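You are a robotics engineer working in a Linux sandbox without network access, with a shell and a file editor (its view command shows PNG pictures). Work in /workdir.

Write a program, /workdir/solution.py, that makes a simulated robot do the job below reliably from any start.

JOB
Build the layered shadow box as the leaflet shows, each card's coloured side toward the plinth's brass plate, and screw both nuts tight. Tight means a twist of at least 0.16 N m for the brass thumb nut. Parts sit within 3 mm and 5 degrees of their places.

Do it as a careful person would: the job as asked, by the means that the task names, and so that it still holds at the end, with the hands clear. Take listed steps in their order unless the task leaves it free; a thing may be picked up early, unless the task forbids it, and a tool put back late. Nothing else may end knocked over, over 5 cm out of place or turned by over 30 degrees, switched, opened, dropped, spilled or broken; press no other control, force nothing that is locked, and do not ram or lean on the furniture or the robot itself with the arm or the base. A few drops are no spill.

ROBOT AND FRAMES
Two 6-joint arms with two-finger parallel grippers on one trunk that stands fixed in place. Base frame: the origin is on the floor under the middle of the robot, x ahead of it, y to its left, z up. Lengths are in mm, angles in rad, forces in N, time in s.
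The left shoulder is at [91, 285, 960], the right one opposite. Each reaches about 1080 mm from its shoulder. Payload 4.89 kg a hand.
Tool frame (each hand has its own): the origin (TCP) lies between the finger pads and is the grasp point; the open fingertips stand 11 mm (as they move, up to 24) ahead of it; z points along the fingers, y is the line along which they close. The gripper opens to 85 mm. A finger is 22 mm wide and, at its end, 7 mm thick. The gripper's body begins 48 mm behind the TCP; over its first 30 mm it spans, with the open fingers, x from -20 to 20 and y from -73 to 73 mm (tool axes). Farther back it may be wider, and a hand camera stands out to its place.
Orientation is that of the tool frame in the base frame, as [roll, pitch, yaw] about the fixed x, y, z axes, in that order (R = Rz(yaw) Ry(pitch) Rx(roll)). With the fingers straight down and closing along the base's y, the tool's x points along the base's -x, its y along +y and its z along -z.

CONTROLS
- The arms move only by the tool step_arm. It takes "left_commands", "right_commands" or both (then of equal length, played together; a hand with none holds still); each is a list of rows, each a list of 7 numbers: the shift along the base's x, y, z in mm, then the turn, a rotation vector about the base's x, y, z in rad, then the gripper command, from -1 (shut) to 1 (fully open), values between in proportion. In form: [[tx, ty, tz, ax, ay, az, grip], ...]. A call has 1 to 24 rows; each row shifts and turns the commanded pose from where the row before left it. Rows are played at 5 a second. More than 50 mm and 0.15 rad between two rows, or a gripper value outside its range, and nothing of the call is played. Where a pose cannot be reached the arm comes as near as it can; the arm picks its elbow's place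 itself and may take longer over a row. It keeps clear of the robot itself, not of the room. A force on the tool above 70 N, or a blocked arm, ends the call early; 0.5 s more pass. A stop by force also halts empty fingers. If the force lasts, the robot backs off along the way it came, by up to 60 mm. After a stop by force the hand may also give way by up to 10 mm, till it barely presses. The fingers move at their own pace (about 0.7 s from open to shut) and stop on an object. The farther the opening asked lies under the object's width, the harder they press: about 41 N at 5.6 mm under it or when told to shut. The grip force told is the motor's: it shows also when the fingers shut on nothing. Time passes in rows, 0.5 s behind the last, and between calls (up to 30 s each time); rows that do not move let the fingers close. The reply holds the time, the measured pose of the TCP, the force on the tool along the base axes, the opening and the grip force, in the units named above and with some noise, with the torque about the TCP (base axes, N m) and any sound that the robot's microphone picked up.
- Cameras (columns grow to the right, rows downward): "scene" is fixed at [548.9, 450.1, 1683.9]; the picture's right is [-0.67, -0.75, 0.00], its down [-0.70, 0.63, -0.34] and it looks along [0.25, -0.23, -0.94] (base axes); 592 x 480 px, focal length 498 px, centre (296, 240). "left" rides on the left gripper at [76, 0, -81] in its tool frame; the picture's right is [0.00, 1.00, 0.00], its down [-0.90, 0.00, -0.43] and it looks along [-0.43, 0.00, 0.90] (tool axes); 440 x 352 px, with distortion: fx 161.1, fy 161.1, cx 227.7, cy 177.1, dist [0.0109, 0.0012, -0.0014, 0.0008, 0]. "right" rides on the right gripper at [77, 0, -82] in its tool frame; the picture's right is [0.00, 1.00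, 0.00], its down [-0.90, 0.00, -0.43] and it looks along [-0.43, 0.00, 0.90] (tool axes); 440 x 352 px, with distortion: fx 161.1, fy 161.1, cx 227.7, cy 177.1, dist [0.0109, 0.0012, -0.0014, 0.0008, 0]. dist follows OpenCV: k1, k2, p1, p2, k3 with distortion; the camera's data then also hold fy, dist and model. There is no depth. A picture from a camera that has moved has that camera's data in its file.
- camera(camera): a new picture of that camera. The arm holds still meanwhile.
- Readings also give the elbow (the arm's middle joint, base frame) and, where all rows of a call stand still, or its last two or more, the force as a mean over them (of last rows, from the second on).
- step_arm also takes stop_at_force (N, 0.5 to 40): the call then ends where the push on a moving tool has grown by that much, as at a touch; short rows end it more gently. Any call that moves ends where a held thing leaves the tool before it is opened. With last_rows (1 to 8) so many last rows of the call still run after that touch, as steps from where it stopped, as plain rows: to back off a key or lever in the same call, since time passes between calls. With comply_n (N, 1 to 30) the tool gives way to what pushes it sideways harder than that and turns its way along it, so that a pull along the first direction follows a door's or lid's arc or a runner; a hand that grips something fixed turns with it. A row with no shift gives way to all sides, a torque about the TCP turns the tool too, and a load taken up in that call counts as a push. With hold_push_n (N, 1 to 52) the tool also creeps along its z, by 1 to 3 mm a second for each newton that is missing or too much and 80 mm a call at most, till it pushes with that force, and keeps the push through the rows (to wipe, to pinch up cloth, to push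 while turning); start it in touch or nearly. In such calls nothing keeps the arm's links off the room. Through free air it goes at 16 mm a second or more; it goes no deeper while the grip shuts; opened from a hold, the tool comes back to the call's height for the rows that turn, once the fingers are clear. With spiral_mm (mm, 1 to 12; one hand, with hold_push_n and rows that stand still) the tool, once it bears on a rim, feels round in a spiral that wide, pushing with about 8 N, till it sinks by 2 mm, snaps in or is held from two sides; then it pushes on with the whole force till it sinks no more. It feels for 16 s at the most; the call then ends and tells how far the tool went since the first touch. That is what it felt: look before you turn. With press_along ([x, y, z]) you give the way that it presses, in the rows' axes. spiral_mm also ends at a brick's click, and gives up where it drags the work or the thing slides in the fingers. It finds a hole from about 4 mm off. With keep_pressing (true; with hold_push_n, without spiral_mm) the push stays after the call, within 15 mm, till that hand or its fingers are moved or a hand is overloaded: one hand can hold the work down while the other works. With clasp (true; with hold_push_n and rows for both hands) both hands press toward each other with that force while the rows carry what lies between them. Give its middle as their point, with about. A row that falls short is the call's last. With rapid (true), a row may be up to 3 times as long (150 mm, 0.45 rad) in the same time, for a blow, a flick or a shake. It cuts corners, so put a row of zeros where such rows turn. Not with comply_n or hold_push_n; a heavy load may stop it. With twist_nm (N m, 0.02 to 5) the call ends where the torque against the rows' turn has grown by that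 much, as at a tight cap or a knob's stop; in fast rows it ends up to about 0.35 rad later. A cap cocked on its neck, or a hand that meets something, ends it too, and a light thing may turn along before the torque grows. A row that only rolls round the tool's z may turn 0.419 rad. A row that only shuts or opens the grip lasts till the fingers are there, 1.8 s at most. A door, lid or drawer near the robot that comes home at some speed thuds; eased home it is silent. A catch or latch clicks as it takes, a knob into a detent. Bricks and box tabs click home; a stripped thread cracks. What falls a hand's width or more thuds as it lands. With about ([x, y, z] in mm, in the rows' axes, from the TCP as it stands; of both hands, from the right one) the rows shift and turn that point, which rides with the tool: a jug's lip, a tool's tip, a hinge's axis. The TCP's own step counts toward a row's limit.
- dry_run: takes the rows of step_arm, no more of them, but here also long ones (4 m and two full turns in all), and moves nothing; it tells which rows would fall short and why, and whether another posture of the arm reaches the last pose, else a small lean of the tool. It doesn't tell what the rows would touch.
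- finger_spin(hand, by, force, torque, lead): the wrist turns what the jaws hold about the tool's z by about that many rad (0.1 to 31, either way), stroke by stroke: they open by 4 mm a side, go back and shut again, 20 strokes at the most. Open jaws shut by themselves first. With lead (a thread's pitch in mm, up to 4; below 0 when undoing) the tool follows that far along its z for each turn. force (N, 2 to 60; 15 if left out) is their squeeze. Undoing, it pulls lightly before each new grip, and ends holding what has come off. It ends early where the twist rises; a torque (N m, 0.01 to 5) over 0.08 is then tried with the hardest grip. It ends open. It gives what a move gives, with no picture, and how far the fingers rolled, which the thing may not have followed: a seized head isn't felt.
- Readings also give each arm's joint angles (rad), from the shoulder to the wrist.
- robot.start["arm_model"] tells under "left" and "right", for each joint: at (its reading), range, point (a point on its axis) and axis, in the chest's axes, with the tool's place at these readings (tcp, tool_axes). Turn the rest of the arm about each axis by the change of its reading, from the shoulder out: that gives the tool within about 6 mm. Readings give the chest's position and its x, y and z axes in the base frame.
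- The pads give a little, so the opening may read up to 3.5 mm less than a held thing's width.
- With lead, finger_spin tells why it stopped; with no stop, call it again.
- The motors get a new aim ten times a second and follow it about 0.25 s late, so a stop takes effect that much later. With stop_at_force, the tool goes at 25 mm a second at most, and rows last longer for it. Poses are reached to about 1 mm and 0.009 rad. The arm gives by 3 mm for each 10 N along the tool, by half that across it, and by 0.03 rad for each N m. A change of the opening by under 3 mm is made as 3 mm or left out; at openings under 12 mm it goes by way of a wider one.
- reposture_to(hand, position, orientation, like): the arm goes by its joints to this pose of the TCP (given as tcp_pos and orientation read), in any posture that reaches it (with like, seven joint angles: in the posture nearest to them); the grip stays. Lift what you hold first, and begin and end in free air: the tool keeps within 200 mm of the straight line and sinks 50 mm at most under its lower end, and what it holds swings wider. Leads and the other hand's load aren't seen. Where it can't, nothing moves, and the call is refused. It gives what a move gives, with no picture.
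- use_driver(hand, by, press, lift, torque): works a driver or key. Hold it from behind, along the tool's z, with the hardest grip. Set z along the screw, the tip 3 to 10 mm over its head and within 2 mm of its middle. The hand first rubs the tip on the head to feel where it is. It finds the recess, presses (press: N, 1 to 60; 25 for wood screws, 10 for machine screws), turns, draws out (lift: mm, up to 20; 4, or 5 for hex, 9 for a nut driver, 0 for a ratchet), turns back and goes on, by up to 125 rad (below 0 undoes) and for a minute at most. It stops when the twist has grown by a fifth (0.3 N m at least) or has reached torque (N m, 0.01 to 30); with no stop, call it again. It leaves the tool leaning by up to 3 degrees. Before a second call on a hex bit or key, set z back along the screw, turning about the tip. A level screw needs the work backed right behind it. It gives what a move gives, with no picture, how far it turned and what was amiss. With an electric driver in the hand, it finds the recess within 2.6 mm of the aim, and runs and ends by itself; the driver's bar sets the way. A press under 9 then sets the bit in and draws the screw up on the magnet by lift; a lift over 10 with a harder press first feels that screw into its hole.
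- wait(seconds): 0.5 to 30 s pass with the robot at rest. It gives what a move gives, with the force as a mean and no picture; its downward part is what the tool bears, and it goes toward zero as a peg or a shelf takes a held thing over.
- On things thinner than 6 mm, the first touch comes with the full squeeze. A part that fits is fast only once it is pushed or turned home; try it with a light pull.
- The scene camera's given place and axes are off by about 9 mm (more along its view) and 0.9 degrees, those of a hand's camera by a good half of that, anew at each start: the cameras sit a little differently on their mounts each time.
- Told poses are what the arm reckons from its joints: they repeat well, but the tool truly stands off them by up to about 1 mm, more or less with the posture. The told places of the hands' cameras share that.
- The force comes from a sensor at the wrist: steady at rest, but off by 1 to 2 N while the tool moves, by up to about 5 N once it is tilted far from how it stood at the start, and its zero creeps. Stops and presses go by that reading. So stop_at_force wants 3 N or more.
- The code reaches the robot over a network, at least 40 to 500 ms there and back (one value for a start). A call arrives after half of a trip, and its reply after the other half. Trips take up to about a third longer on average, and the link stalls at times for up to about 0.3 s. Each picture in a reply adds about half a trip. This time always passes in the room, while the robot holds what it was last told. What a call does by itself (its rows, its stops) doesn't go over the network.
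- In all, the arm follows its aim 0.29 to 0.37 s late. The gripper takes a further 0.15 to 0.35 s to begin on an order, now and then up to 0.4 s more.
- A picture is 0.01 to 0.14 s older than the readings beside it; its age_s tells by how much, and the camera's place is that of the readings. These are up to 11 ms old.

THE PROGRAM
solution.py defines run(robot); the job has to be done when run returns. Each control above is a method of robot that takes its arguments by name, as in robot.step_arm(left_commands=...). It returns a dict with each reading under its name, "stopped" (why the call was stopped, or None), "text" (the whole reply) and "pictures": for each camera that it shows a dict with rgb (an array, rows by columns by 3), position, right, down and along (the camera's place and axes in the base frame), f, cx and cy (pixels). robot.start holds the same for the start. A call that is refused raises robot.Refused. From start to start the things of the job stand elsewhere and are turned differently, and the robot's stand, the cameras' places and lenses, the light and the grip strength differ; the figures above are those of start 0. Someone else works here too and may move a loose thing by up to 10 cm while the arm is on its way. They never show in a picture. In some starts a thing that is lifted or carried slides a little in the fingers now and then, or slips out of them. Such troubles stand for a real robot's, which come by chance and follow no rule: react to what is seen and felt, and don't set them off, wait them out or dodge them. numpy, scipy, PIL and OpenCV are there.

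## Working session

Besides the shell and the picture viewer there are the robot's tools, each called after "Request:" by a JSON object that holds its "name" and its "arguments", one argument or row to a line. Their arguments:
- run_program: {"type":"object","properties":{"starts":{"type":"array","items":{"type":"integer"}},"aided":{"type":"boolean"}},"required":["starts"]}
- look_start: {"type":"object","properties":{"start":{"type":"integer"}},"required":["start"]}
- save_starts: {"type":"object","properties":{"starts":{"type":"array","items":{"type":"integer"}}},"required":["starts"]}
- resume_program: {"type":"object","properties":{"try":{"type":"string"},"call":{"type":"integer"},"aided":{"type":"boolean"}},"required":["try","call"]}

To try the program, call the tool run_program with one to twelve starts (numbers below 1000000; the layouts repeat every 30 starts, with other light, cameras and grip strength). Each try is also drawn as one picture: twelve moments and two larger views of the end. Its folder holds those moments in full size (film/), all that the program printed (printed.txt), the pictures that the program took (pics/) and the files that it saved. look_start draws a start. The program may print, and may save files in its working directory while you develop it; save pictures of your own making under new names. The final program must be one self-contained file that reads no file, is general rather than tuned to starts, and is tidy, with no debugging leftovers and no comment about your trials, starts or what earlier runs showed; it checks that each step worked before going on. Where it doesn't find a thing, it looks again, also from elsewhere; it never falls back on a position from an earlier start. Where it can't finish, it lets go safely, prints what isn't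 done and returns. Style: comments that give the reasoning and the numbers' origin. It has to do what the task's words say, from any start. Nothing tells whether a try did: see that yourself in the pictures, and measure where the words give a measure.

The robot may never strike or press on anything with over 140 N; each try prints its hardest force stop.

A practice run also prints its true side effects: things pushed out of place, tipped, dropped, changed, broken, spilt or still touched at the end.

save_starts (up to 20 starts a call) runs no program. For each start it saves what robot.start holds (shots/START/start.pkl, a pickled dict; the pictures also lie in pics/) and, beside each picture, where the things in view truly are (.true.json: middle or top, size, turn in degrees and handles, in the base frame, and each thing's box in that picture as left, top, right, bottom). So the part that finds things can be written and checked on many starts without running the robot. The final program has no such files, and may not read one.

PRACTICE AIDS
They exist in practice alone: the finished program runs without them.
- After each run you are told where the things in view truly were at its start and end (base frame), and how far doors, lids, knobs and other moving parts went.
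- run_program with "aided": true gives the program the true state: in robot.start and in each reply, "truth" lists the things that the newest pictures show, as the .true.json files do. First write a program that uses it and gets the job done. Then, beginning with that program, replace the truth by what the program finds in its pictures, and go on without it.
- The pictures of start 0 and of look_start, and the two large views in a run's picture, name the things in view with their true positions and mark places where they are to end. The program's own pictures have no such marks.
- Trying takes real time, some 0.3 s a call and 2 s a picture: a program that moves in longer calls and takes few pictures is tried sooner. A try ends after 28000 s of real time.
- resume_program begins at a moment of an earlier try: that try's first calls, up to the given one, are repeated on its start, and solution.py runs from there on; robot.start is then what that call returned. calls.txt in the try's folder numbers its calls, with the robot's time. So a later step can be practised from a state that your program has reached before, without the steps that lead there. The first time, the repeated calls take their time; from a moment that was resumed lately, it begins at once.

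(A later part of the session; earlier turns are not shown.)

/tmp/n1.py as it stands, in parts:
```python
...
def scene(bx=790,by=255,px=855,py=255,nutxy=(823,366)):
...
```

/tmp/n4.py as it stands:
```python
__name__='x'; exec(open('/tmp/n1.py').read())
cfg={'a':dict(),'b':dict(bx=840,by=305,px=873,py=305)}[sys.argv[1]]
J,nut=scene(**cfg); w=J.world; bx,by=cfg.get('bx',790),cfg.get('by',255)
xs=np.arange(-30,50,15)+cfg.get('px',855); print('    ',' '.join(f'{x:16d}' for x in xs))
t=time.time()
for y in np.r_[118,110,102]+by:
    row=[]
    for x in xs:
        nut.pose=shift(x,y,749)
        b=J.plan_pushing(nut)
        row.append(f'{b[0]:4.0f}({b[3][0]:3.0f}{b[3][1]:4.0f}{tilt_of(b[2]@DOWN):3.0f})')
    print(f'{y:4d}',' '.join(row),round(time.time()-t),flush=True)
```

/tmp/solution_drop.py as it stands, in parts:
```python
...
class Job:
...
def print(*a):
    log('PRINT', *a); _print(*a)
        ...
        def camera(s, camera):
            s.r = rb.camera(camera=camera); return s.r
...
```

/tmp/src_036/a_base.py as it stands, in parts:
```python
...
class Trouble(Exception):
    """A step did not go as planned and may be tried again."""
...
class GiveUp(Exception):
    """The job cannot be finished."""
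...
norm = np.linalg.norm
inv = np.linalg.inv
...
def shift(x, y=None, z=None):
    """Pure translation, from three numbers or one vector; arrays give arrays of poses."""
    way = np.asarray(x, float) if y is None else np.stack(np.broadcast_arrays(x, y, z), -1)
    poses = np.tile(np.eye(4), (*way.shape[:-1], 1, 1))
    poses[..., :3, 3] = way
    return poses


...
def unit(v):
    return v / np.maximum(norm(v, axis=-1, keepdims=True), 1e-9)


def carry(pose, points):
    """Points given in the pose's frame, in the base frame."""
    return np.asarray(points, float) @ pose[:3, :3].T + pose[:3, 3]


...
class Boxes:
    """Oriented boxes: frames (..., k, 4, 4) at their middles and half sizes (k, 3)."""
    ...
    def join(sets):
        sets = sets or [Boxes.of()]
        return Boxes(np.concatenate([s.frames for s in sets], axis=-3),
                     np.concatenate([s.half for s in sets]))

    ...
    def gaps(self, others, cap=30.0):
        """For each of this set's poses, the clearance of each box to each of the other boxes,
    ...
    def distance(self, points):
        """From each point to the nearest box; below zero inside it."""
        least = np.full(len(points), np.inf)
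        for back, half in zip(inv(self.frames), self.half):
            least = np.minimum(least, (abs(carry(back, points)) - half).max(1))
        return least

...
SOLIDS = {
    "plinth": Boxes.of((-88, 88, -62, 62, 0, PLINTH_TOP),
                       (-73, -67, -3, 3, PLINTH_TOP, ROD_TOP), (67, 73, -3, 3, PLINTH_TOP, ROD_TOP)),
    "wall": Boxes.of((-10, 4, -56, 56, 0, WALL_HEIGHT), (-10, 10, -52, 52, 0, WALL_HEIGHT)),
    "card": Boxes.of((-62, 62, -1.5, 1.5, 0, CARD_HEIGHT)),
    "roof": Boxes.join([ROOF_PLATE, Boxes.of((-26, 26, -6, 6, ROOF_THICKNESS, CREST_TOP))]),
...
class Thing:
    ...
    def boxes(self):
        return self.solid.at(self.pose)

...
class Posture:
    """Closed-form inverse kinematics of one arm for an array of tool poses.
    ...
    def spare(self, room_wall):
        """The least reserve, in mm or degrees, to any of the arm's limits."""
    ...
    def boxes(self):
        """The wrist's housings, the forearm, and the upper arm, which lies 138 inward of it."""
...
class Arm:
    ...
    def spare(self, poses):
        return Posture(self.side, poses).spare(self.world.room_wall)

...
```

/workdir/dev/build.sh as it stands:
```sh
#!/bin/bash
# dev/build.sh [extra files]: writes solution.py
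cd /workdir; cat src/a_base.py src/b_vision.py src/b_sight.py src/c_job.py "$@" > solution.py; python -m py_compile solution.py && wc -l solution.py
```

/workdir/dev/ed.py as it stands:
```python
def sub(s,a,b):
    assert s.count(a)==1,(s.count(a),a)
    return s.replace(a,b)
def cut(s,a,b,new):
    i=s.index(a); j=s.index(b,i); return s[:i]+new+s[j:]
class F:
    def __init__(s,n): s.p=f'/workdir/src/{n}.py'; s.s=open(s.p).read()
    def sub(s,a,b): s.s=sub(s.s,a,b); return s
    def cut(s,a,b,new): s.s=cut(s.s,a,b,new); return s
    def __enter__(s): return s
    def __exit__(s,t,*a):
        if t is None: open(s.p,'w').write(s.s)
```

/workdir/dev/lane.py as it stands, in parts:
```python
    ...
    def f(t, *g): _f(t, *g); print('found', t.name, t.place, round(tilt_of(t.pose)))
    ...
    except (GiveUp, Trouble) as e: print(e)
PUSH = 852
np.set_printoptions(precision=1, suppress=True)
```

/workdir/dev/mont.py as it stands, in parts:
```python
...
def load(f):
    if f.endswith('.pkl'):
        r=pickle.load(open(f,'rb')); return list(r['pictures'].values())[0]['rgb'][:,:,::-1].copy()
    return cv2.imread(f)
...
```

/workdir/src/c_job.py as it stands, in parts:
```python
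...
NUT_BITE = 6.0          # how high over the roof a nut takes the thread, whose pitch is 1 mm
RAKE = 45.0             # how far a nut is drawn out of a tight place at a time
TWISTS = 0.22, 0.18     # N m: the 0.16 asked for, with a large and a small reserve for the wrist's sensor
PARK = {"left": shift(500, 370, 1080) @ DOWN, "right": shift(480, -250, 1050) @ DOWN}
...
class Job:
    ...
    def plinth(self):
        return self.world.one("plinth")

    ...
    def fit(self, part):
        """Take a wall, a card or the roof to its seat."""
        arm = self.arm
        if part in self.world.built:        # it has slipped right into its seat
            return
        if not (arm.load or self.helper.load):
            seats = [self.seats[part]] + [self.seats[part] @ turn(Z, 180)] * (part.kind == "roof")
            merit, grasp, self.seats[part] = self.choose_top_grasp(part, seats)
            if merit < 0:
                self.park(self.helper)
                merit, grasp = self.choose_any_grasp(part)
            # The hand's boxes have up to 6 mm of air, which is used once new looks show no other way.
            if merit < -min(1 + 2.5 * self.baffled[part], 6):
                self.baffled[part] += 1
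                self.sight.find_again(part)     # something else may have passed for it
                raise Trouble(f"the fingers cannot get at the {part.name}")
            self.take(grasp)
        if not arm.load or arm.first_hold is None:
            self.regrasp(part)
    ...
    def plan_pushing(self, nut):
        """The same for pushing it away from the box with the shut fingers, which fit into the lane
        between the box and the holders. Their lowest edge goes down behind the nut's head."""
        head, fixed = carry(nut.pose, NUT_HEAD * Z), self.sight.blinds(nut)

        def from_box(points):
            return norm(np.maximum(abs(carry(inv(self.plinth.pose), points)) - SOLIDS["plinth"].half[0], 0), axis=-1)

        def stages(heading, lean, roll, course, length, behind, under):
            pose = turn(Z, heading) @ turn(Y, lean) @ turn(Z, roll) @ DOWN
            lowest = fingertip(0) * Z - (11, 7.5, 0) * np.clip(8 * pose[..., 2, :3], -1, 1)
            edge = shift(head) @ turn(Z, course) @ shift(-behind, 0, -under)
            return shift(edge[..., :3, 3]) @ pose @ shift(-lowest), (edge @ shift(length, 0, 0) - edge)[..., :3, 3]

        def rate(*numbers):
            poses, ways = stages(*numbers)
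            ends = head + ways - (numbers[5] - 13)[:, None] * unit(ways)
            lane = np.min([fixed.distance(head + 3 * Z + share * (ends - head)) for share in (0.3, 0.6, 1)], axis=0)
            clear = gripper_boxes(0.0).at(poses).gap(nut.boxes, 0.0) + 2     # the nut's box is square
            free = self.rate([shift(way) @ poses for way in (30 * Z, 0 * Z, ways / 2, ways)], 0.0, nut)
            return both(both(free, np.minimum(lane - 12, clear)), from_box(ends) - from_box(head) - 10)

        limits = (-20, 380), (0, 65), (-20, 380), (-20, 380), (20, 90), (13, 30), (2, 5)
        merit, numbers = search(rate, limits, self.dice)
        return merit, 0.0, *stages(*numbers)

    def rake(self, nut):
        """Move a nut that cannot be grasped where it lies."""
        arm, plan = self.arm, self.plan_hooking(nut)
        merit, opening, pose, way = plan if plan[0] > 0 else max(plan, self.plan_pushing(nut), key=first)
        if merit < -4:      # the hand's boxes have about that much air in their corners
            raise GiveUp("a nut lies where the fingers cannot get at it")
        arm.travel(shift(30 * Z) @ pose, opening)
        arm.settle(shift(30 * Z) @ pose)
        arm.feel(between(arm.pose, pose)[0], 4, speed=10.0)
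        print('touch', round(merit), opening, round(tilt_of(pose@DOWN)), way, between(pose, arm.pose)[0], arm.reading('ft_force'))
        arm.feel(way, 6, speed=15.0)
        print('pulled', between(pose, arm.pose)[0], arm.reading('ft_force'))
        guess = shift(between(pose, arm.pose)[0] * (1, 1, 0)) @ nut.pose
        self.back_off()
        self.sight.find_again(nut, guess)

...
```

Request:
{"name": "resume_program", "arguments": {
  "try": "036_start450",
  "call": 341
}}

```text
start 450: the program ran to its end; ended at 1199 s after 93 calls; force stops 0; side effects: scene nut1 is still touched; picture: runs/040_start450/film.png
truly, at the start (base frame, mm): weighted plinth middle [855.0, 255.0, 820.0], turned -90.0 degrees; grooved side wall middle [719.0, 73.0, 799.0], turned 180.0 degrees; grooved side wall middle [659.0, 73.0, 799.0], turned 0.0 degrees; yellow sky card middle [790.0, 437.0, 799.0], turned -90.0 degrees; pink mountain card middle [795.0, 73.0, 799.0], turned -90.0 degrees; purple hill card middle [930.0, 437.0, 799.0], turned -90.0 degrees; blue sail card middle [930.0, 73.0, 799.0], turned -90.0 degrees; green tree card middle [860.0, 437.0, 799.0], turned -90.0 degrees; black grass card middle [720.0, 437.0, 799.0], turned -90.0 degrees; clear pane middle [862.0, 73.0, 799.0], turned -90.0 degrees; crested roof middle [694.0, 255.0, 768.0], turned -90.0 degrees; brass thumb nut middle [635.0, 558.0, 747.0], turned 175.0 degrees; brass thumb nut middle [822.0, 420.0, 756.0], turned 10.0 degrees
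truly, at the end (base frame, mm): weighted plinth middle [855.0, 255.0, 820.0], turned -90.0 degrees; grooved side wall middle [855.0, 188.0, 819.0], turned 90.0 degrees; grooved side wall middle [855.0, 322.0, 819.0], turned -90.0 degrees; yellow sky card middle [897.0, 255.0, 819.0], turned -90.0 degrees; pink mountain card middle [883.0, 256.0, 819.0], turned -90.0 degrees; purple hill card middle [869.0, 256.0, 819.0], turned -90.0 degrees; blue sail card middle [855.0, 255.0, 819.0], turned -90.0 degrees; green tree card middle [841.0, 256.0, 819.0], turned -90.0 degrees; black grass card middle [827.0, 256.0, 819.0], turned -90.0 degrees; clear pane middle [813.0, 255.0, 819.0], turned -90.0 degrees; crested roof middle [855.0, 255.0, 889.0], turned -89.0 degrees; brass thumb nut middle [855.0, 325.0, 885.0], turned 25.0 degrees; brass thumb nut middle [855.0, 185.0, 891.0], turned 2.0 degrees; cream project board middle [790.0, 255.0, 754.0], turned -90.0 degrees; shadow box leaflet middle [1079.0, 255.0, 873.0], turned -90.0 degrees
nut [821.7 366.4 749. ]
nut [848.9 366.2 749. ] 0.0
touch -1 0.0 51 [55.  14.7  0. ] [-0.2  0.4  1.4] [-1.4, 0.2, 4.7]
pulled [13.5  3.6  0.9] [-0.2, 0.2, 1.2]
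found nut [863.6 367.9 749. ] 0
touch 0 0.0 50 [50.2 14.   0. ] [ 0.5 -1.  -0.4] [0.0, -0.3, 2.4]
pulled [11.1  2.9  1. ] [-1.4, 0.7, 4.0]
found nut [868.9 369.1 749. ] 0
touch -1 0.0 49 [47.1 15.6  0. ] [ 0.2 -0.6  0.6] [-0.2, -0.6, 2.0]
pulled [47.1 15.3  0.1] [-0.8, -0.1, 2.1]
found nut [906.8 373.7 749. ] 0
found nut [671.1 256.4 749. ] 0
on the rod
```

```bash
cd /workdir; sed -i 's/^PUSH = 852/PUSH = 880/' dev/lane.py; dev/build.sh dev/lane.py
```

```text
2866 solution.py
```

Request:
{"name": "resume_program", "arguments": {
  "try": "036_start450",
  "call": 341
}}

```text
start 450: the program ran to its end; ended at 970 s after 20 calls; force stops 0; side effects: none; picture: runs/041_start450/film.png
truly, at the start (base frame, mm): weighted plinth middle [855.0, 255.0, 820.0], turned -90.0 degrees; grooved side wall middle [719.0, 73.0, 799.0], turned 180.0 degrees; grooved side wall middle [659.0, 73.0, 799.0], turned 0.0 degrees; yellow sky card middle [790.0, 437.0, 799.0], turned -90.0 degrees; pink mountain card middle [795.0, 73.0, 799.0], turned -90.0 degrees; purple hill card middle [930.0, 437.0, 799.0], turned -90.0 degrees; blue sail card middle [930.0, 73.0, 799.0], turned -90.0 degrees; green tree card middle [860.0, 437.0, 799.0], turned -90.0 degrees; black grass card middle [720.0, 437.0, 799.0], turned -90.0 degrees; clear pane middle [862.0, 73.0, 799.0], turned -90.0 degrees; crested roof middle [694.0, 255.0, 768.0], turned -90.0 degrees; brass thumb nut middle [635.0, 558.0, 747.0], turned 175.0 degrees; brass thumb nut middle [822.0, 420.0, 756.0], turned 10.0 degrees
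truly, at the end (base frame, mm): weighted plinth middle [855.0, 255.0, 820.0], turned -90.0 degrees; grooved side wall middle [855.0, 188.0, 819.0], turned 90.0 degrees; grooved side wall middle [855.0, 322.0, 819.0], turned -90.0 degrees; yellow sky card middle [897.0, 255.0, 819.0], turned -90.0 degrees; pink mountain card middle [883.0, 256.0, 819.0], turned -90.0 degrees; purple hill card middle [869.0, 256.0, 819.0], turned -90.0 degrees; blue sail card middle [855.0, 255.0, 819.0], turned -90.0 degrees; green tree card middle [841.0, 256.0, 819.0], turned -90.0 degrees; black grass card middle [827.0, 256.0, 819.0], turned -90.0 degrees; clear pane middle [813.0, 255.0, 819.0], turned -90.0 degrees; crested roof middle [855.0, 255.0, 889.0], turned -89.0 degrees; brass thumb nut middle [855.0, 325.0, 885.0], turned 25.0 degrees; brass thumb nut middle [878.0, 366.0, 756.0], turned 13.0 degrees; cream project board middle [790.0, 255.0, 754.0], turned -90.0 degrees; shadow box leaflet middle [1079.0, 255.0, 873.0], turned -90.0 degrees
nut [821.4 366.4 749. ]
nut [877.2 366.  749. ] 8.537736462515939e-07
a nut lies where the fingers cannot get at it
```

```bash
cd /workdir; export OMP_NUM_THREADS=1 OPENBLAS_NUM_THREADS=1; sed -i 's/from_box(ends) - from_box(head) - 10)/from_box(ends) - from_box(head) - 5)/; s/(-20, 380), (20, 90), (13, 30), (2, 5)/(-20, 380), (15, 90), (13, 30), (1, 5)/' src/c_job.py
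(timeout 570 python /tmp/n4.py a > /tmp/n2a.txt 2>&1 &  timeout 570 python /tmp/n4.py b > /tmp/n2b.txt 2>&1; wait); cat /tmp/n2a.txt /tmp/n2b.txt
cat > /tmp/n5.py <<'E'
__name__='x'; exec(open('/tmp/n1.py').read())
J,nut=scene(nutxy=(878,366)); w=J.world
for k in range(3):
    m,o,p,way=J.plan_pushing(nut); print(round(m,1),way,p[:3,2]*10,p[:3,0]*10)
    names=[t.name for t in w.things if t is not nut for _ in t.boxes.half]
    B=Boxes.join([t.boxes for t in w.things if t is not nut])
    for s in (30*Z,0*Z,way/2,way):
        P=(shift(s)@p)[None]; g=J.arm.boxes(P,0.0).gaps(B)[0]; i,j=np.unravel_index(g.argmin(),g.shape); po=Posture(1,P)
        print('   gap',g.min().round(1),'box',i,names[j],'spare',J.arm.spare(P),'stretch',po.stretch,'fold',po.fold,'roll',po.roll,'wy',po.wrist[:,1])
E
python /tmp/n5.py
```

```text
                  825              840              855              870              885              900
 373   50( 27  10 56)   49( 24   9 52)   42( 26   9 56)   -0( 31  15 50)   -2( 89   2 46)   -4( -3 -15 46) 25
 365   55( 46  17 54)   50( 39  14 57)   -0( 26   6 57)   -2( 22   7 52)   -4( 66  -1 47)   -7( 47  -2 55) 55
 357   49( 27  11 57)   -0( 26   7 59)   -3( 34  10 59)   -4( 10 -11 53)   -8( 25   9 59)  -14( 85  -5 13) 85
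                  843              858              873              888              903              918
 423   55( 31  16 51)   49( 34  10 49)   44( 19   8 48)   37( 28  11 48)   -1( 81  -1 51)   -2( 44   1 51) 23
 415   47( 20   6 56)   38( 39   7 49)   -0( 60   7 49)   -0( 41   7 48)   -7( 29   6 48)  -11( 63  -5 13) 47
 407   46( 30  10 57)   -1( 31  11 58)   -3( 51  16 60)   -4( 32   7 54)   -6(  8 -13 51)   -7( 52  -3 47) 76
-3.4 [50.3  7.1  0. ] [ 7.6 -1.  -6.4] [2.8 9.4 1.8]
   gap -2.3 box 10 roof spare [7.3] stretch [518.9] fold [110.4] roll [115.6] wy [509.7]
   gap -1.2 box 9 roof spare [7.3] stretch [524.] fold [113.1] roll [115.6] wy [509.7]
   gap -1.6 box 12 wall spare [3.6] stretch [549.1] fold [110.1] roll [115.5] wy [513.4]
   gap -2.0 box 2 holder spare [-0.2] stretch [574.3] fold [107.] roll [115.4] wy [517.2]
-2.6 [38.1  8.7  0. ] [ 7.8 -1.  -6.2] [2.5 9.5 1.6]
   gap -1.4 box 10 roof spare [9.] stretch [517.8] fold [112.8] roll [113.3] wy [508.]
   gap -1.6 box 9 roof spare [9.] stretch [523.3] fold [115.5] roll [113.3] wy [508.]
   gap 0.1 box 3 holder spare [4.7] stretch [542.2] fold [113.2] roll [113.4] wy [512.3]
   gap -1.4 box 9 holder spare [0.5] stretch [561.1] fold [110.8] roll [113.4] wy [516.5]
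-13.5 [ 88.6 -15.7   0. ] [-0.2 -1.8 -9.8] [ 0.7  9.8 -1.8]
   gap 1.4 box 10 nut spare [-0.1] stretch [699.4] fold [22.3] roll [103.] wy [517.1]
   gap -12.4 box 12 roof spare [-0.1] stretch [696.] fold [25.2] roll [103.] wy [517.1]
   gap -12.4 box 12 roof spare [5.8] stretch [740.8] fold [18.7] roll [102.] wy [511.2]
   gap -7.6 box 10 roof spare [11.9] stretch [785.7] fold [9.7] roll [101.1] wy [505.1]
```

```bash
cd /workdir; python - <<'E'
exec(open('/workdir/dev/ed.py').read())
with F('c_job') as f:
    f.sub("from_box(ends) - from_box(head) - 5)","2 * (from_box(ends) - from_box(head) - 5))")
    f.sub("(15, 90), (13, 30), (1, 5)","(15, 60), (13, 30), (1, 5)")
    f.sub('raise GiveUp("a nut lies where the fingers cannot get at it")','raise Trouble("the fingers cannot get at the nut")')
E
dev/build.sh dev/lane.py; grep -n "def plan_hooking" -A72 src/c_job.py
```

```text
2866 solution.py
786:    def plan_hooking(self, nut):
787-        """The best (merit, opening, tool pose, way) for drawing a nut toward the open with one
788-        finger of the wide open hand, which reaches farther than a grasp does."""
789-        homeward = unit(self.free_spot(nut)[:3, 3] - nut.place)
790-
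791-        def stages(side, *numbers):
792-            aside = np.sign(side) * (85 - OPEN["nut"]) / 2
793-            pose = nut_grasps(nut, *numbers).pose @ shift(0, aside, fingertip(OPEN["nut"]) - fingertip(85))
794-            return pose, RAKE * unit((pose @ shift(0, aside, 0) - pose)[..., :3, 3] * (1, 1, 0))
795-
796-        def rate(*numbers):
797-            poses, ways = stages(*numbers)
798-            return both(self.rate([shift(30 * Z) @ poses, poses, shift(ways) @ poses], 85.0, nut),
799-                        30 * (unit(ways) @ homeward - 0.5))
800-
801-        merit, numbers = search(rate, ((-1, 1), (-20, 380), (-80, 80), (-20, 20), (-6, 6), (1.5, 7.5)), self.dice)
802-        return merit, 85.0, *stages(*numbers)
803-
804-    def plan_pushing(self, nut):
805-        """The same for pushing it away from the box with the shut fingers, which fit into the lane
806-        between the box and the holders. Their lowest edge goes down behind the nut's head."""
807-        head, fixed = carry(nut.pose, NUT_HEAD * Z), self.sight.blinds(nut)
808-
809-        def from_box(points):
810-            return norm(np.maximum(abs(carry(inv(self.plinth.pose), points)) - SOLIDS["plinth"].half[0], 0), axis=-1)
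811-
812-        def stages(heading, lean, roll, course, length, behind, under):
813-            pose = turn(Z, heading) @ turn(Y, lean) @ turn(Z, roll) @ DOWN
814-            lowest = fingertip(0) * Z - (11, 7.5, 0) * np.clip(8 * pose[..., 2, :3], -1, 1)
815-            edge = shift(head) @ turn(Z, course) @ shift(-behind, 0, -under)
816-            return shift(edge[..., :3, 3]) @ pose @ shift(-lowest), (edge @ shift(length, 0, 0) - edge)[..., :3, 3]
817-
818-        def rate(*numbers):
819-            poses, ways = stages(*numbers)
820-            ends = head + ways - (numbers[5] - 13)[:, None] * unit(ways)
821-            lane = np.min([fixed.distance(head + 3 * Z + share * (ends - head)) for share in (0.3, 0.6, 1)], axis=0)
822-            clear = gripper_boxes(0.0).at(poses).gap(nut.boxes, 0.0) + 2     # the nut's box is square
823-            free = self.rate([shift(way) @ poses for way in (30 * Z, 0 * Z, ways / 2, ways)], 0.0, nut)
824-            return both(both(free, np.minimum(lane - 12, clear)), 2 * (from_box(ends) - from_box(head) - 5))
825-
826-        limits = (-20, 380), (0, 65), (-20, 380), (-20, 380), (15, 60), (13, 30), (1, 5)
827-        merit, numbers = search(rate, limits, self.dice)
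828-        return merit, 0.0, *stages(*numbers)
829-
830-    def rake(self, nut):
831-        """Move a nut that cannot be grasped where it lies."""
832-        arm, plan = self.arm, self.plan_hooking(nut)
833-        merit, opening, pose, way = plan if plan[0] > 0 else max(plan, self.plan_pushing(nut), key=first)
834-        if merit < -4:      # the hand's boxes have about that much air in their corners
835-            raise Trouble("the fingers cannot get at the nut")
836-        arm.travel(shift(30 * Z) @ pose, opening)
837-        arm.settle(shift(30 * Z) @ pose)
838-        arm.feel(between(arm.pose, pose)[0], 4, speed=10.0)
839-        print('touch', round(merit), opening, round(tilt_of(pose@DOWN)), way, between(pose, arm.pose)[0], arm.reading('ft_force'))
840-        arm.feel(way, 6, speed=15.0)
841-        print('pulled', between(pose, arm.pose)[0], arm.reading('ft_force'))
842-        guess = shift(between(pose, arm.pose)[0] * (1, 1, 0)) @ nut.pose
843-        self.back_off()
844-        self.sight.find_again(nut, guess)
845-
846-    def stage_nut(self, nut, grasp, rest):
847-        """Move a nut that lies askew or in a tight place to the open."""
848-        arm = self.arm
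849-        try:
850-            self.take(grasp)
851-            arm.travel(shift(25 * Z) @ rest @ inv(grasp.hold))
852-        finally:
853-            if arm.load:        # even if it has not got there: this hold is no good for anything else
854-                arm.feel(min(rest[2, 3] + 1 - nut.place[2], 0) * Z, 4, speed=15.0)
855-                arm.release(OPEN["nut"] + 4)
856-        nut.pose = rest
857-        self.back_off()
858-        self.sight.find_again(nut, rest)
```

Request:
{"name": "resume_program", "arguments": {
  "try": "036_start450",
  "call": 341
}}

```text
start 450: the program ran to its end; ended at 1157 s after 78 calls; force stops 0; side effects: none; picture: runs/042_start450/film.png
truly, at the start (base frame, mm): weighted plinth middle [855.0, 255.0, 820.0], turned -90.0 degrees; grooved side wall middle [719.0, 73.0, 799.0], turned 180.0 degrees; grooved side wall middle [659.0, 73.0, 799.0], turned 0.0 degrees; yellow sky card middle [790.0, 437.0, 799.0], turned -90.0 degrees; pink mountain card middle [795.0, 73.0, 799.0], turned -90.0 degrees; purple hill card middle [930.0, 437.0, 799.0], turned -90.0 degrees; blue sail card middle [930.0, 73.0, 799.0], turned -90.0 degrees; green tree card middle [860.0, 437.0, 799.0], turned -90.0 degrees; black grass card middle [720.0, 437.0, 799.0], turned -90.0 degrees; clear pane middle [862.0, 73.0, 799.0], turned -90.0 degrees; crested roof middle [694.0, 255.0, 768.0], turned -90.0 degrees; brass thumb nut middle [635.0, 558.0, 747.0], turned 175.0 degrees; brass thumb nut middle [822.0, 420.0, 756.0], turned 10.0 degrees
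truly, at the end (base frame, mm): weighted plinth middle [855.0, 255.0, 820.0], turned -90.0 degrees; grooved side wall middle [855.0, 188.0, 819.0], turned 90.0 degrees; grooved side wall middle [855.0, 322.0, 819.0], turned -90.0 degrees; yellow sky card middle [897.0, 255.0, 819.0], turned -90.0 degrees; pink mountain card middle [883.0, 256.0, 819.0], turned -90.0 degrees; purple hill card middle [869.0, 256.0, 819.0], turned -90.0 degrees; blue sail card middle [855.0, 255.0, 819.0], turned -90.0 degrees; green tree card middle [841.0, 256.0, 819.0], turned -90.0 degrees; black grass card middle [827.0, 256.0, 819.0], turned -90.0 degrees; clear pane middle [813.0, 255.0, 819.0], turned -90.0 degrees; crested roof middle [855.0, 255.0, 889.0], turned -90.0 degrees; brass thumb nut middle [855.0, 325.0, 885.0], turned 25.0 degrees; brass thumb nut middle [904.0, 368.0, 756.0], turned 6.0 degrees; cream project board middle [790.0, 255.0, 754.0], turned -90.0 degrees; shadow box leaflet middle [1079.0, 255.0, 873.0], turned -90.0 degrees
nut [821.6 366.3 749. ]
nut [877.7 366.8 749. ] 8.537736462515939e-07
touch -3 0.0 54 [30.8  9.7  0. ] [ 0.6 -0.5  0. ] [0.0, -0.2, 1.8]
pulled [25.3  8.   0. ] [-1.1, 0.7, 1.9]
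found nut [895.  368.2 749. ] 0
touch -4 0.0 50 [52.9 -0.4  0. ] [-0.2 -0.2  0.3] [-0.1, -0.1, 1.4]
pulled [16.4  0.1  0.6] [-0.2, -0.4, 1.1]
found nut [904.  368.1 749. ] 0
Trying again, because the fingers cannot get at the nut.
found nut [904.2 368.2 749. ] 0
Trying again, because the fingers cannot get at the nut.
found nut [904.2 368.2 749. ] 0
Trying again, because the fingers cannot get at the nut.
found nut [903.7 368.2 749. ] 0
Trying again, because the fingers cannot get at the nut.
found nut [903.8 368.4 749. ] 0
Trying again, because the fingers cannot get at the nut.
found nut [904.  367.9 749. ] 0
seven rakes
```

```bash
cd /workdir; python - <<'E'
exec(open('/workdir/dev/ed.py').read())
with F('c_job') as f:
    f.sub('''                if merit < 0:
                    self.rake(nut)
''','''                self.baffled[nut] += merit < 0
                if merit < (0 if self.baffled[nut] % 2 else -AIR):      # every other time, squeeze in
                    self.rake(nut)
''')
    f.sub('''        if merit < -4:      # the hand's boxes have about that much air in their corners
''','''        if merit < -AIR:
''')
    f.sub('''RAKE = 45.0             # how far a nut is drawn out of a tight place at a time
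''','''AIR = 4.0               # the hand's boxes have at least that much air in their corners
''')
    f.sub("return pose, RAKE * unit(","return pose, 45 * unit(")
    f.sub('''for drawing a nut toward the open with one
        finger of the wide open hand,''','''for drawing a nut 45 mm toward the open with
        one finger of the wide open hand,''')
    f.sub('''        def from_box(points):
            return norm(np.maximum(abs(carry(inv(self.plinth.pose), points)) - SOLIDS["plinth"].half[0], 0), axis=-1)
''','''        def from_box(points):
            outside = abs(carry(inv(self.plinth.pose), points)) - SOLIDS["plinth"].half[0]
            return norm(outside[..., :2].clip(0), axis=-1)
''')
    f.sub('''            return shift(edge[..., :3, 3]) @ pose @ shift(-lowest), (edge @ shift(length, 0, 0) - edge)[..., :3, 3]
''','''            way = (edge @ shift(length, 0, 0) - edge)[..., :3, 3]
            return shift(edge[..., :3, 3]) @ pose @ shift(-lowest), way
''')
    f.sub('''            ends = head + ways - (numbers[5] - 13)[:, None] * unit(ways)
            lane = np.min([fixed.distance(head + 3 * Z + share * (ends - head)) for share in (0.3, 0.6, 1)], axis=0)
''','''            moves = ways - (numbers[5] - 13)[:, None] * unit(ways)      # the head's radius is 12 mm
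            lane = np.min([fixed.distance(head + 3 * Z + share * moves) for share in (0.3, 0.6, 1)], axis=0)
''')
    f.sub("2 * (from_box(ends) - from_box(head) - 5))","2 * (from_box(head + moves) - from_box(head) - 5))")
E
dev/build.sh dev/lane.py
```

```text
2869 solution.py
```

Request:
{"name": "resume_program", "arguments": {
  "try": "036_start450",
  "call": 341
}}

```text
start 450: the program ran to its end; ended at 1382 s after 178 calls; force stops 2, the hardest at 106 N; side effects: none; picture: runs/043_start450/film.png
truly, at the start (base frame, mm): weighted plinth middle [855.0, 255.0, 820.0], turned -90.0 degrees; grooved side wall middle [719.0, 73.0, 799.0], turned 180.0 degrees; grooved side wall middle [659.0, 73.0, 799.0], turned 0.0 degrees; yellow sky card middle [790.0, 437.0, 799.0], turned -90.0 degrees; pink mountain card middle [795.0, 73.0, 799.0], turned -90.0 degrees; purple hill card middle [930.0, 437.0, 799.0], turned -90.0 degrees; blue sail card middle [930.0, 73.0, 799.0], turned -90.0 degrees; green tree card middle [860.0, 437.0, 799.0], turned -90.0 degrees; black grass card middle [720.0, 437.0, 799.0], turned -90.0 degrees; clear pane middle [862.0, 73.0, 799.0], turned -90.0 degrees; crested roof middle [694.0, 255.0, 768.0], turned -90.0 degrees; brass thumb nut middle [635.0, 558.0, 747.0], turned 175.0 degrees; brass thumb nut middle [822.0, 420.0, 756.0], turned 10.0 degrees
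truly, at the end (base frame, mm): weighted plinth middle [790.0, 266.0, 820.0], turned -65.0 degrees; grooved side wall middle [819.0, 206.0, 819.0], turned 115.0 degrees; grooved side wall middle [762.0, 327.0, 819.0], turned -65.0 degrees; yellow sky card middle [828.0, 284.0, 819.0], turned -65.0 degrees; pink mountain card middle [815.0, 278.0, 819.0], turned -65.0 degrees; purple hill card middle [802.0, 273.0, 819.0], turned -65.0 degrees; blue sail card middle [790.0, 267.0, 819.0], turned -65.0 degrees; green tree card middle [777.0, 261.0, 819.0], turned -65.0 degrees; black grass card middle [764.0, 255.0, 819.0], turned -65.0 degrees; clear pane middle [752.0, 248.0, 819.0], turned -65.0 degrees; crested roof middle [790.0, 266.0, 889.0], turned -65.0 degrees; brass thumb nut middle [761.0, 330.0, 885.0], turned 48.0 degrees; brass thumb nut middle [720.0, 344.0, 761.0], turned -75.0 degrees; cream project board middle [790.0, 253.0, 754.0], turned -90.0 degrees
nut [821.6 366.2 749. ]
nut [878.2 366.2 749. ] 1.2074182697257333e-06
touch -3 0.0 50 [32.  10.2  0. ] [0.1 0.1 1.6] [-0.3, -0.2, 1.5]
pulled [27.3  9.   1.5] [0.7, 2.6, 0.3]
found nut [896.  365.5 749. ] 0
Trying again, because the fingers cannot get at the nut.
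found nut [896.  365.8 749. ] 0
Trying again, because the fingers cannot get at the nut.
found nut [895.8 366.1 749. ] 0
Trying again, because the fingers cannot get at the nut.
found nut [895.5 365.9 749. ] 0
Trying again, because the fingers cannot get at the nut.
found nut [896.1 366.3 749. ] 0
Trying again, because the fingers cannot get at the nut.
found nut [895.8 366.  749. ] 0
touch -4 0.0 51 [56.2 -0.3  0. ] [0.1 0.3 0.7] [-0.4, -0.5, 1.9]
pulled [52.8 -0.4  0.5] [0.0, 0.1, 1.4]
found nut [940.4 358.4 749. ] 0
Trying again, because the left arm was stopped in row 15 (left hand): the force on the tool passed its limit at 100 N (the readings are from after the stop); the commanded pose is now the measured one.
found nut [794.7 339.4 878. ] 0
Looking for it, because the nut slipped out of the fingers.
Trying again, because the left arm fell short of its goal.
found nut [824.3 283.3 882.5] 104
Trying again, because the left arm was stopped in row 8 (left hand): the force on the tool passed its limit at 106 N (the readings are from after the stop); the commanded pose is now the measured one.
the nut is nowhere to be seen
```

```bash
cd /workdir/runs/043_start450; tail -n +435 calls.txt | cut -c1-150 | tr '\n' ';'; echo; python - <<'E'
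import glob,json,numpy as np
fs=sorted(glob.glob('pics/*.json'),key=lambda f:int(f[5:].split('_')[0]))
for f in fs[-48:]:
    d=json.load(open(f)); print(f[5:9],np.round(d['position']).astype(int),np.round(d['along'],1),end=' | ')
E
ls film
```

```text
435 1176.7 s camera;436 1179.0 s step_arm;437 1179.1 s camera;438 1182.0 s step_arm;439 1182.1 s camera;440 1184.7 s step_arm;441 1184.8 s camera;442 1188.5 s step_arm;443 1188.6 s camera;444 1193.7 s step_arm;445 1193.7 s camera;446 1196.7 s step_arm;447 1196.8 s camera;448 1202.9 s step_arm;449 1204.0 s step_arm;450 1204.1 s camera;451 1205.3 s step_arm;452 1206.4 s step_arm;453 1207.5 s step_arm;454 1208.7 s step_arm;455 1210.8 s step_arm;456 1212.2 s step_arm;457 1214.1 s step_arm;458 1216.6 s step_arm;459 1218.7 s step_arm;460 1220.3 s step_arm;461 1221.2 s step_arm;462 1222.7 s step_arm;463 1223.8 s step_arm;464 1225.7 s step_arm;465 1225.8 s camera;466 1227.2 s step_arm;467 1227.2 s camera;468 1230.7 s step_arm;469 1230.7 s camera;470 1233.3 s step_arm;471 1233.4 s camera;472 1267.7 s step_arm;473 1267.8 s camera;474 1269.0 s step_arm;475 1270.1 s step_arm;476 1271.2 s step_arm;477 1272.3 s step_arm;478 1274.6 s step_arm;479 1275.9 s step_arm;480 1277.8 s step_arm;481 1279.9 s step_arm;482 1281.0 s step_arm;483 1282.3 s step_arm;484 1283.2 s step_arm;485 1284.7 s step_arm;486 1285.8 s step_arm;487 1287.3 s step_arm;488 1287.4 s camera;489 1289.8 s step_arm;490 1289.8 s camera;491 1292.9 s step_arm;492 1293.0 s camera;493 1295.5 s step_arm;494 1295.7 s camera;495 1298.2 s step_arm;496 1298.3 s camera;497 1301.4 s step_arm;498 1301.4 s camera;499 1306.3 s step_arm;500 1306.4 s camera;501 1312.9 s step_arm;502 1313.1 s camera;503 1318.5 s step_arm;504 1318.5 s camera;505 1323.8 s step_arm;506 1323.8 s camera;507 1329.3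 s step_arm;508 1329.3 s camera;509 1338.6 s step_arm;510 1338.9 s camera;511 1355.7 s step_arm;512 1358.4 s step_arm;513 1358.5 s camera;514 1364.2 s step_arm;515 1364.3 s camera;516 1374.6 s step_arm;517 1374.7 s camera;518 1382.0 s step_arm;519 1382.1 s camera;
392_ [724 309 840] [ 0.5  0.7 -0.5] | 394_ [865 341 936] [-0.5  0.4 -0.8] | 401_ [840 342 936] [ 0.4  0.4 -0.8] | 405_ [689 366 893] [ 0.7 -0.3 -0.7] | 415_ [881 335 936] [ 0.5  0.2 -0.8] | 417_ [715 375 893] [ 1.   0.1 -0.2] | 423_ [854 341 936] [ 0.4  0.4 -0.8] | 425_ [654 365 928] [ 1.   0.1 -0.2] | 430_ [855 343 936] [ 0.4  0.4 -0.8] | 432_ [654 365 928] [ 1.   0.1 -0.2] | 437_ [854 342 937] [ 0.4  0.4 -0.8] | 439_ [654 366 928] [ 1.   0.1 -0.2] | 445_ [855 342 936] [ 0.4  0.4 -0.8] | 447_ [654 366 929] [ 1.   0.1 -0.2] | 452_ [855 343 936] [ 0.4  0.4 -0.8] | 454_ [653 366 928] [ 1.   0.1 -0.2] | 462_ [906 391 936] [ 0.5 -0.4 -0.8] | 464_ [949 318 936] [-0.   0.6 -0.8] | 467_ [971 451 874] [-0.2 -0.5 -0.8] | 482_ [ 696  336 1008] [ 0.1 -0.6 -0.8] | 484_ [673 235 986] [ 0.4  0.1 -0.9] | 486_ [ 776  308 1027] [ 0.2 -0.2 -1. ] | 488_ [680 341 968] [ 0.8 -0.4 -0.5] | 490_ [503  59 884] [ 0.8 -0.4 -0.5] | 493_ [ 865  380 1004] [-0.6 -0.5 -0.6] | 495_ [854 240 969] [-0.7  0.5 -0.5] | 498_ [ 718  341 1016] [ 0.4 -0.  -0.9] | 513_ [ 835  291 1044] [ 0.4 -0.2 -0.9] | 515_ [ 836  292 1045] [ 0.4 -0.2 -0.9] | 517_ [ 787  309 1014] [ 0.6 -0.1 -0.8] | 519_ [819 209 994] [ 0.4  0.6 -0.7] | 522_ [ 847  214 1013] [-0.1  0.4 -0.9] | 537_ [ 715  257 1020] [ 0.1  0.6 -0.8] | 539_ [733 175 964] [-0.1  1.  -0.2] | 541_ [628  81 884] [ 0.2  0.9 -0.3] | 543_ [691  95 841] [ 0.2  0.9 -0.3] | 545_ [664 191 878] [ 0.5  0.4 -0.8] | 547_ [682 -51 937] [-0.1  0.8 -0.6] | 549_ [806  37 938] [-0.6  0.4 -0.7] | 551_ [934 328 970] [-0.1  0.6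 -0.8] | 553_ [949 125 993] [-0.3  0.7 -0.6] | 555_ [933 -37 971] [-0.2  0.4 -0.9] | 557_ [775 -85 885] [ 0.4  0.7 -0.6] | 560_ [738 314 939] [ 0.2  0.5 -0.8] | 563_ [918 474 940] [ 0.6 -0.4 -0.7] | 565_ [826 476 922] [ 0.8 -0.4 -0.5] | 567_ [458  38 885] [ 0.8 -0.4 -0.5] | 569_ [498 474 884] [ 0.8  0.  -0.6] | 00_914s.png
01_967s.png
02_967s.png
03_1018s.png
04_1074s.png
05_1134s.png
06_1134s.png
07_1194s.png
08_1268s.png
09_1339s.png
10_1339s.png
11_1382s.png
```

View /workdir/runs/043_start450/film.png

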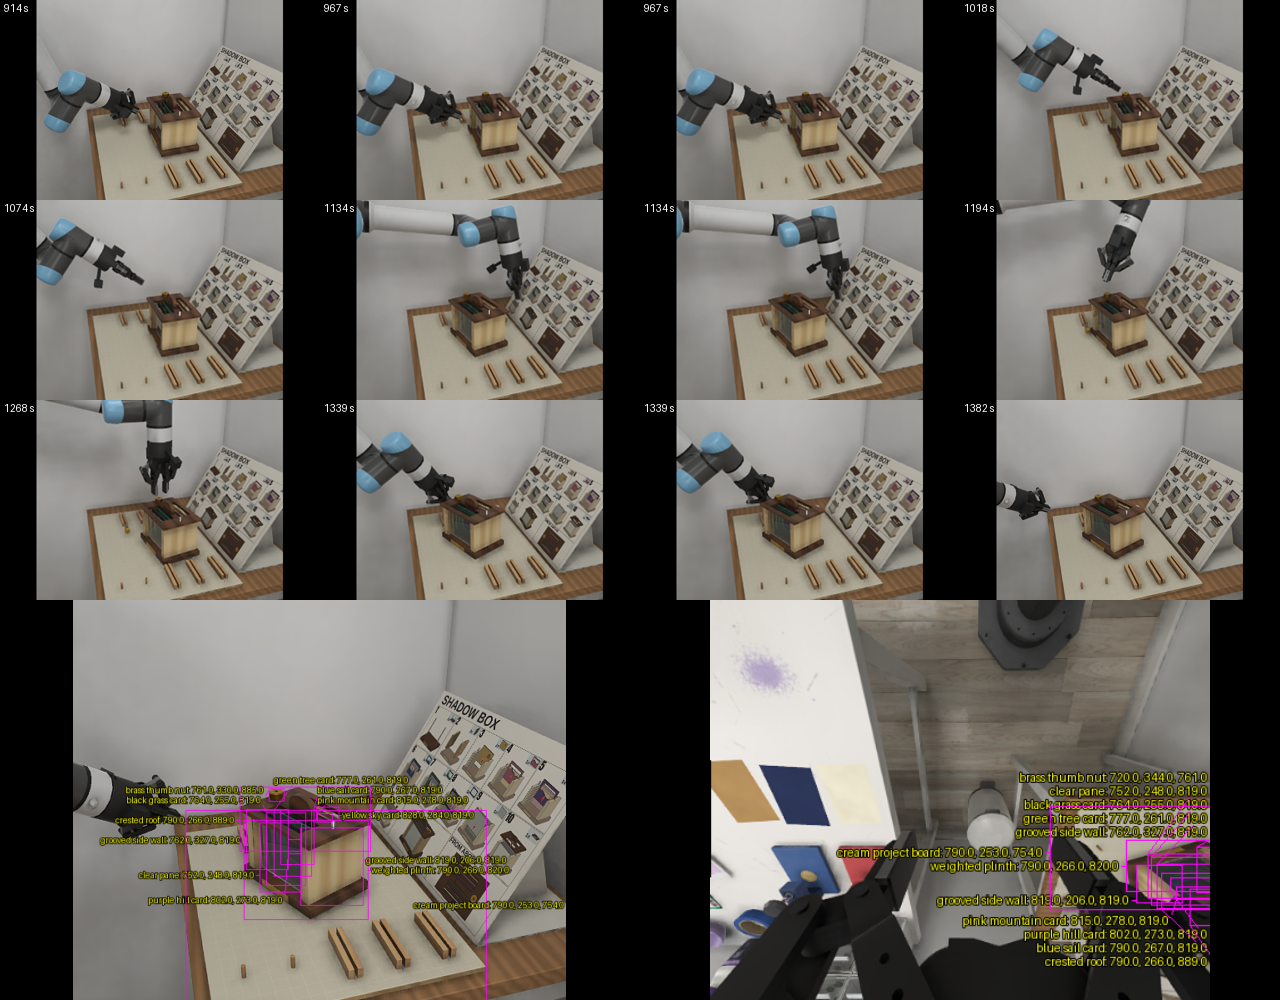

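```bash
cd /workdir/runs/043_start450; sed -n 405,434p calls.txt | cut -c1-150 | tr '\n' ';'; python - <<'E'
import cv2,numpy as np,glob
ims=[]
for f in ['pics/454_left.png','pics/462_left.png','pics/464_left.png','pics/467_left.png','pics/482_left.png','pics/484_left.png','film/04_1074s.png','film/05_1134s.png']:
    im=cv2.resize(cv2.imread(f),(440,352)); cv2.putText(im,f[5:13],(4,14),0,.5,(0,255,255),1); ims.append(im)
cv2.imwrite('/tmp/v.png',np.vstack([np.hstack(ims[i:i+4]) for i in range(0,8,4)]))
E
cat pics/467_left.json; grep -n "def sweep" -A12 /workdir/src/a_base.py
```

```text
405 1098.0 s step_arm;406 1098.0 s camera;407 1100.8 s step_arm;408 1100.9 s camera;409 1116.8 s step_arm;410 1118.2 s step_arm;411 1122.1 s step_arm;412 1126.7 s step_arm;413 1128.2 s step_arm;414 1133.6 s step_arm;415 1133.7 s camera;416 1138.5 s step_arm;417 1138.6 s camera;418 1149.1 s step_arm;419 1151.9 s step_arm;420 1152.0 s camera;421 1153.2 s step_arm;422 1154.3 s step_arm;423 1155.4 s step_arm;424 1156.5 s step_arm;425 1158.8 s step_arm;426 1160.1 s step_arm;427 1162.0 s step_arm;428 1168.1 s step_arm;429 1170.0 s step_arm;430 1171.3 s step_arm;431 1172.2 s step_arm;432 1173.7 s step_arm;433 1174.9 s step_arm;434 1176.6 s step_arm;{"position": [971.0, 450.6, 874.3], "right": [0.9646, -0.2593, -0.0469], "down": [-0.1906, -0.8095, 0.5554], "along": [-0.182, -0.5268, -0.8302], "f": 161.1, "cx": 227.7, "cy": 177.1, "fy": 161.1, "dist": [0.0109, 0.0012, -0.0014, 0.0008, 0], "model": "radial", "age_s": 0.043}90:def sweep(a, b, step=12.0):
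91-    """Poses along the straight way from a to b; a degree moves the wrist by about 3 mm."""
92-    way, spin = between(a, b)
93-    share = np.linspace(0, 1, int((norm(way) + 3 * norm(spin)) / step) + 2)[:, None]
94-    poses = np.tile(a, (len(share), 1, 1))
95-    poses[:, :3, 3] += share * way
96-    poses[:, :3, :3] = Rotation.from_rotvec(share * spin, degrees=True).as_matrix() @ a[:3, :3]
97-    return poses
98-
99-
100-def tilt_of(pose):
101-    return np.degrees(np.arccos(np.clip(pose[2, 2], -1, 1)))
102-
```

View /tmp/v.png

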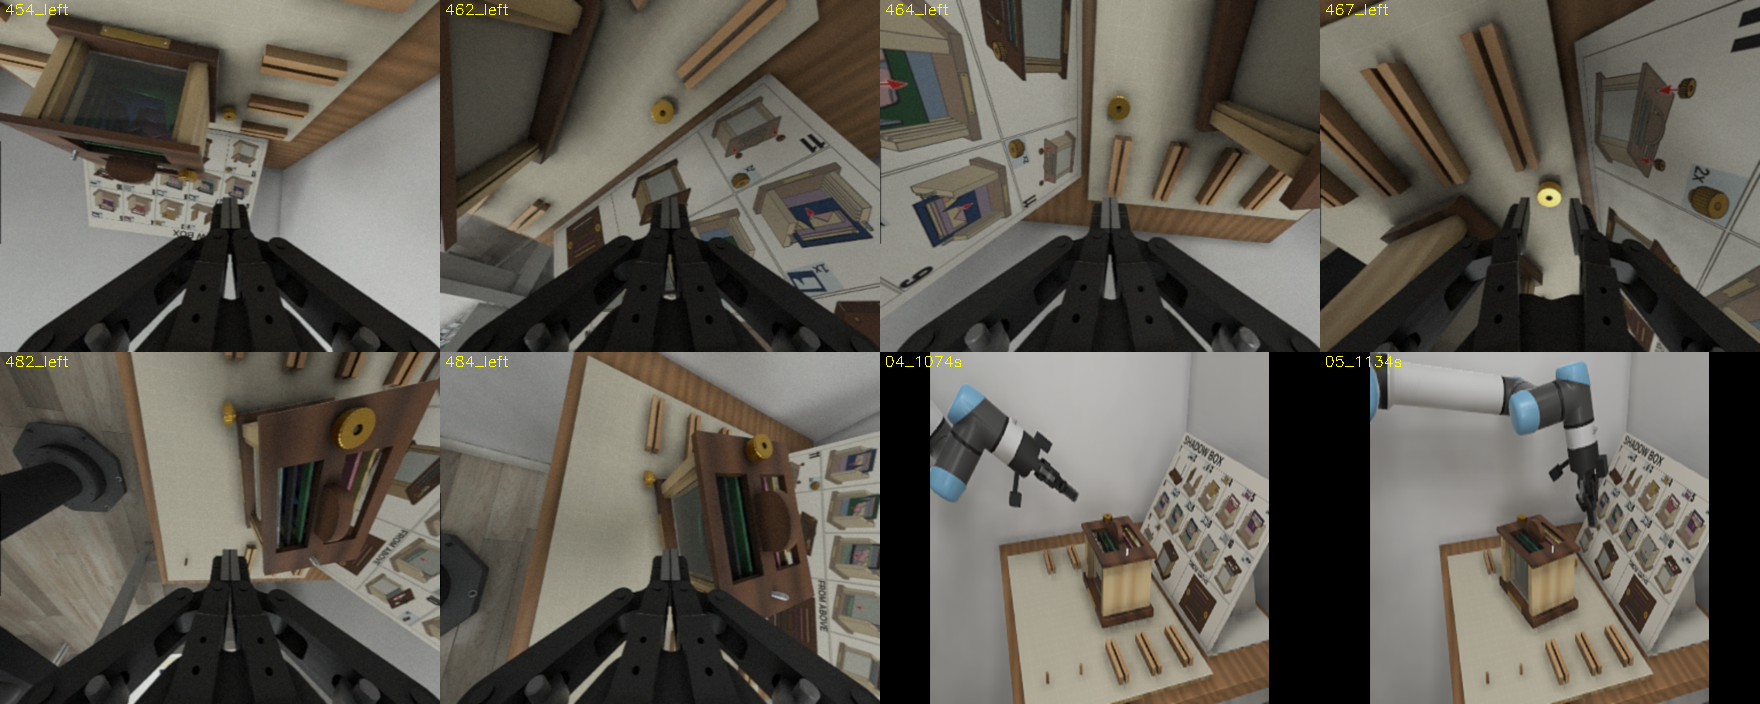

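```bash
cd /workdir; cat > /tmp/probe.py <<'E'
def run(robot):
    s=robot.start
    print({k:s[k] for k in ('left_tcp_pos','left_orientation','left_ft_force','left_joint angles')}, s['stopped'])
    r=robot.camera(camera='scene')
    print([(t['name'],t.get('centre'),t.get('yaw')) for t in r['truth'] if 'plinth' in t['name'] or 'nut' in t['name']])
E
cp /tmp/probe.py solution.py; cat runs/043_start450/pics/462_left.json
```

```text
{"position": [905.9, 391.0, 936.1], "right": [0.6362, 0.7709, 0.0303], "down": [0.5991, -0.5183, 0.6103], "along": [0.4862, -0.3701, -0.7916], "f": 161.1, "cx": 227.7, "cy": 177.1, "fy": 161.1, "dist": [0.0109, 0.0012, -0.0014, 0.0008, 0], "model": "radial", "age_s": 0.031}
```

Request:
{"name": "resume_program", "arguments": {
  "try": "043_start450",
  "call": 413,
  "aided": true
}}

```text
start 450: the program ran to its end; ended at 1128 s after 1 calls; force stops 0; side effects: scene roof is still touched; picture: runs/044_start450/film.png
truly, at the start (base frame, mm): weighted plinth middle [855.0, 255.0, 820.0], turned -90.0 degrees; grooved side wall middle [719.0, 73.0, 799.0], turned 180.0 degrees; grooved side wall middle [659.0, 73.0, 799.0], turned 0.0 degrees; yellow sky card middle [790.0, 437.0, 799.0], turned -90.0 degrees; pink mountain card middle [795.0, 73.0, 799.0], turned -90.0 degrees; purple hill card middle [930.0, 437.0, 799.0], turned -90.0 degrees; blue sail card middle [930.0, 73.0, 799.0], turned -90.0 degrees; green tree card middle [860.0, 437.0, 799.0], turned -90.0 degrees; black grass card middle [720.0, 437.0, 799.0], turned -90.0 degrees; clear pane middle [862.0, 73.0, 799.0], turned -90.0 degrees; crested roof middle [694.0, 255.0, 768.0], turned -90.0 degrees; brass thumb nut middle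 [635.0, 558.0, 747.0], turned 175.0 degrees; brass thumb nut middle [822.0, 420.0, 756.0], turned 10.0 degrees
truly, at the end (base frame, mm): weighted plinth middle [845.0, 258.0, 823.0], turned -87.0 degrees; grooved side wall middle [849.0, 192.0, 820.0], turned 93.0 degrees; grooved side wall middle [841.0, 325.0, 825.0], turned -87.0 degrees; yellow sky card middle [887.0, 261.0, 822.0], turned -87.0 degrees; pink mountain card middle [873.0, 260.0, 822.0], turned -87.0 degrees; purple hill card middle [859.0, 260.0, 822.0], turned -87.0 degrees; blue sail card middle [845.0, 258.0, 822.0], turned -86.0 degrees; green tree card middle [831.0, 258.0, 822.0], turned -86.0 degrees; black grass card middle [817.0, 257.0, 822.0], turned -87.0 degrees; clear pane middle [803.0, 256.0, 822.0], turned -87.0 degrees; crested roof middle [846.0, 256.0, 892.0], turned -86.0 degrees; brass thumb nut middle [842.0, 326.0, 891.0], turned 28.0 degrees; brass thumb nut middle [941.0, 358.0, 756.0], turned -6.0 degrees; cream project board middle [790.0, 255.0, 754.0], turned -90.0 degrees; shadow box leaflet middle [1079.0, 255.0, 873.0], turned -90.0 degrees
{'left_tcp_pos': [886.0, 380.8, 799.0], 'left_orientation': [2.236, -0.135, 1.332], 'left_ft_force': [1.0, -2.2, -5.6], 'left_joint angles': [-0.192, 0.967, 0.0, 1.613, 3.466, 1.314, -1.944]} None
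[('weighted plinth', [845.0, 258.0, 823.0], -87.0), ('brass thumb nut', [842.0, 326.0, 891.0], 28.0), ('brass thumb nut', [941.0, 358.0, 756.0], -6.0)]
```

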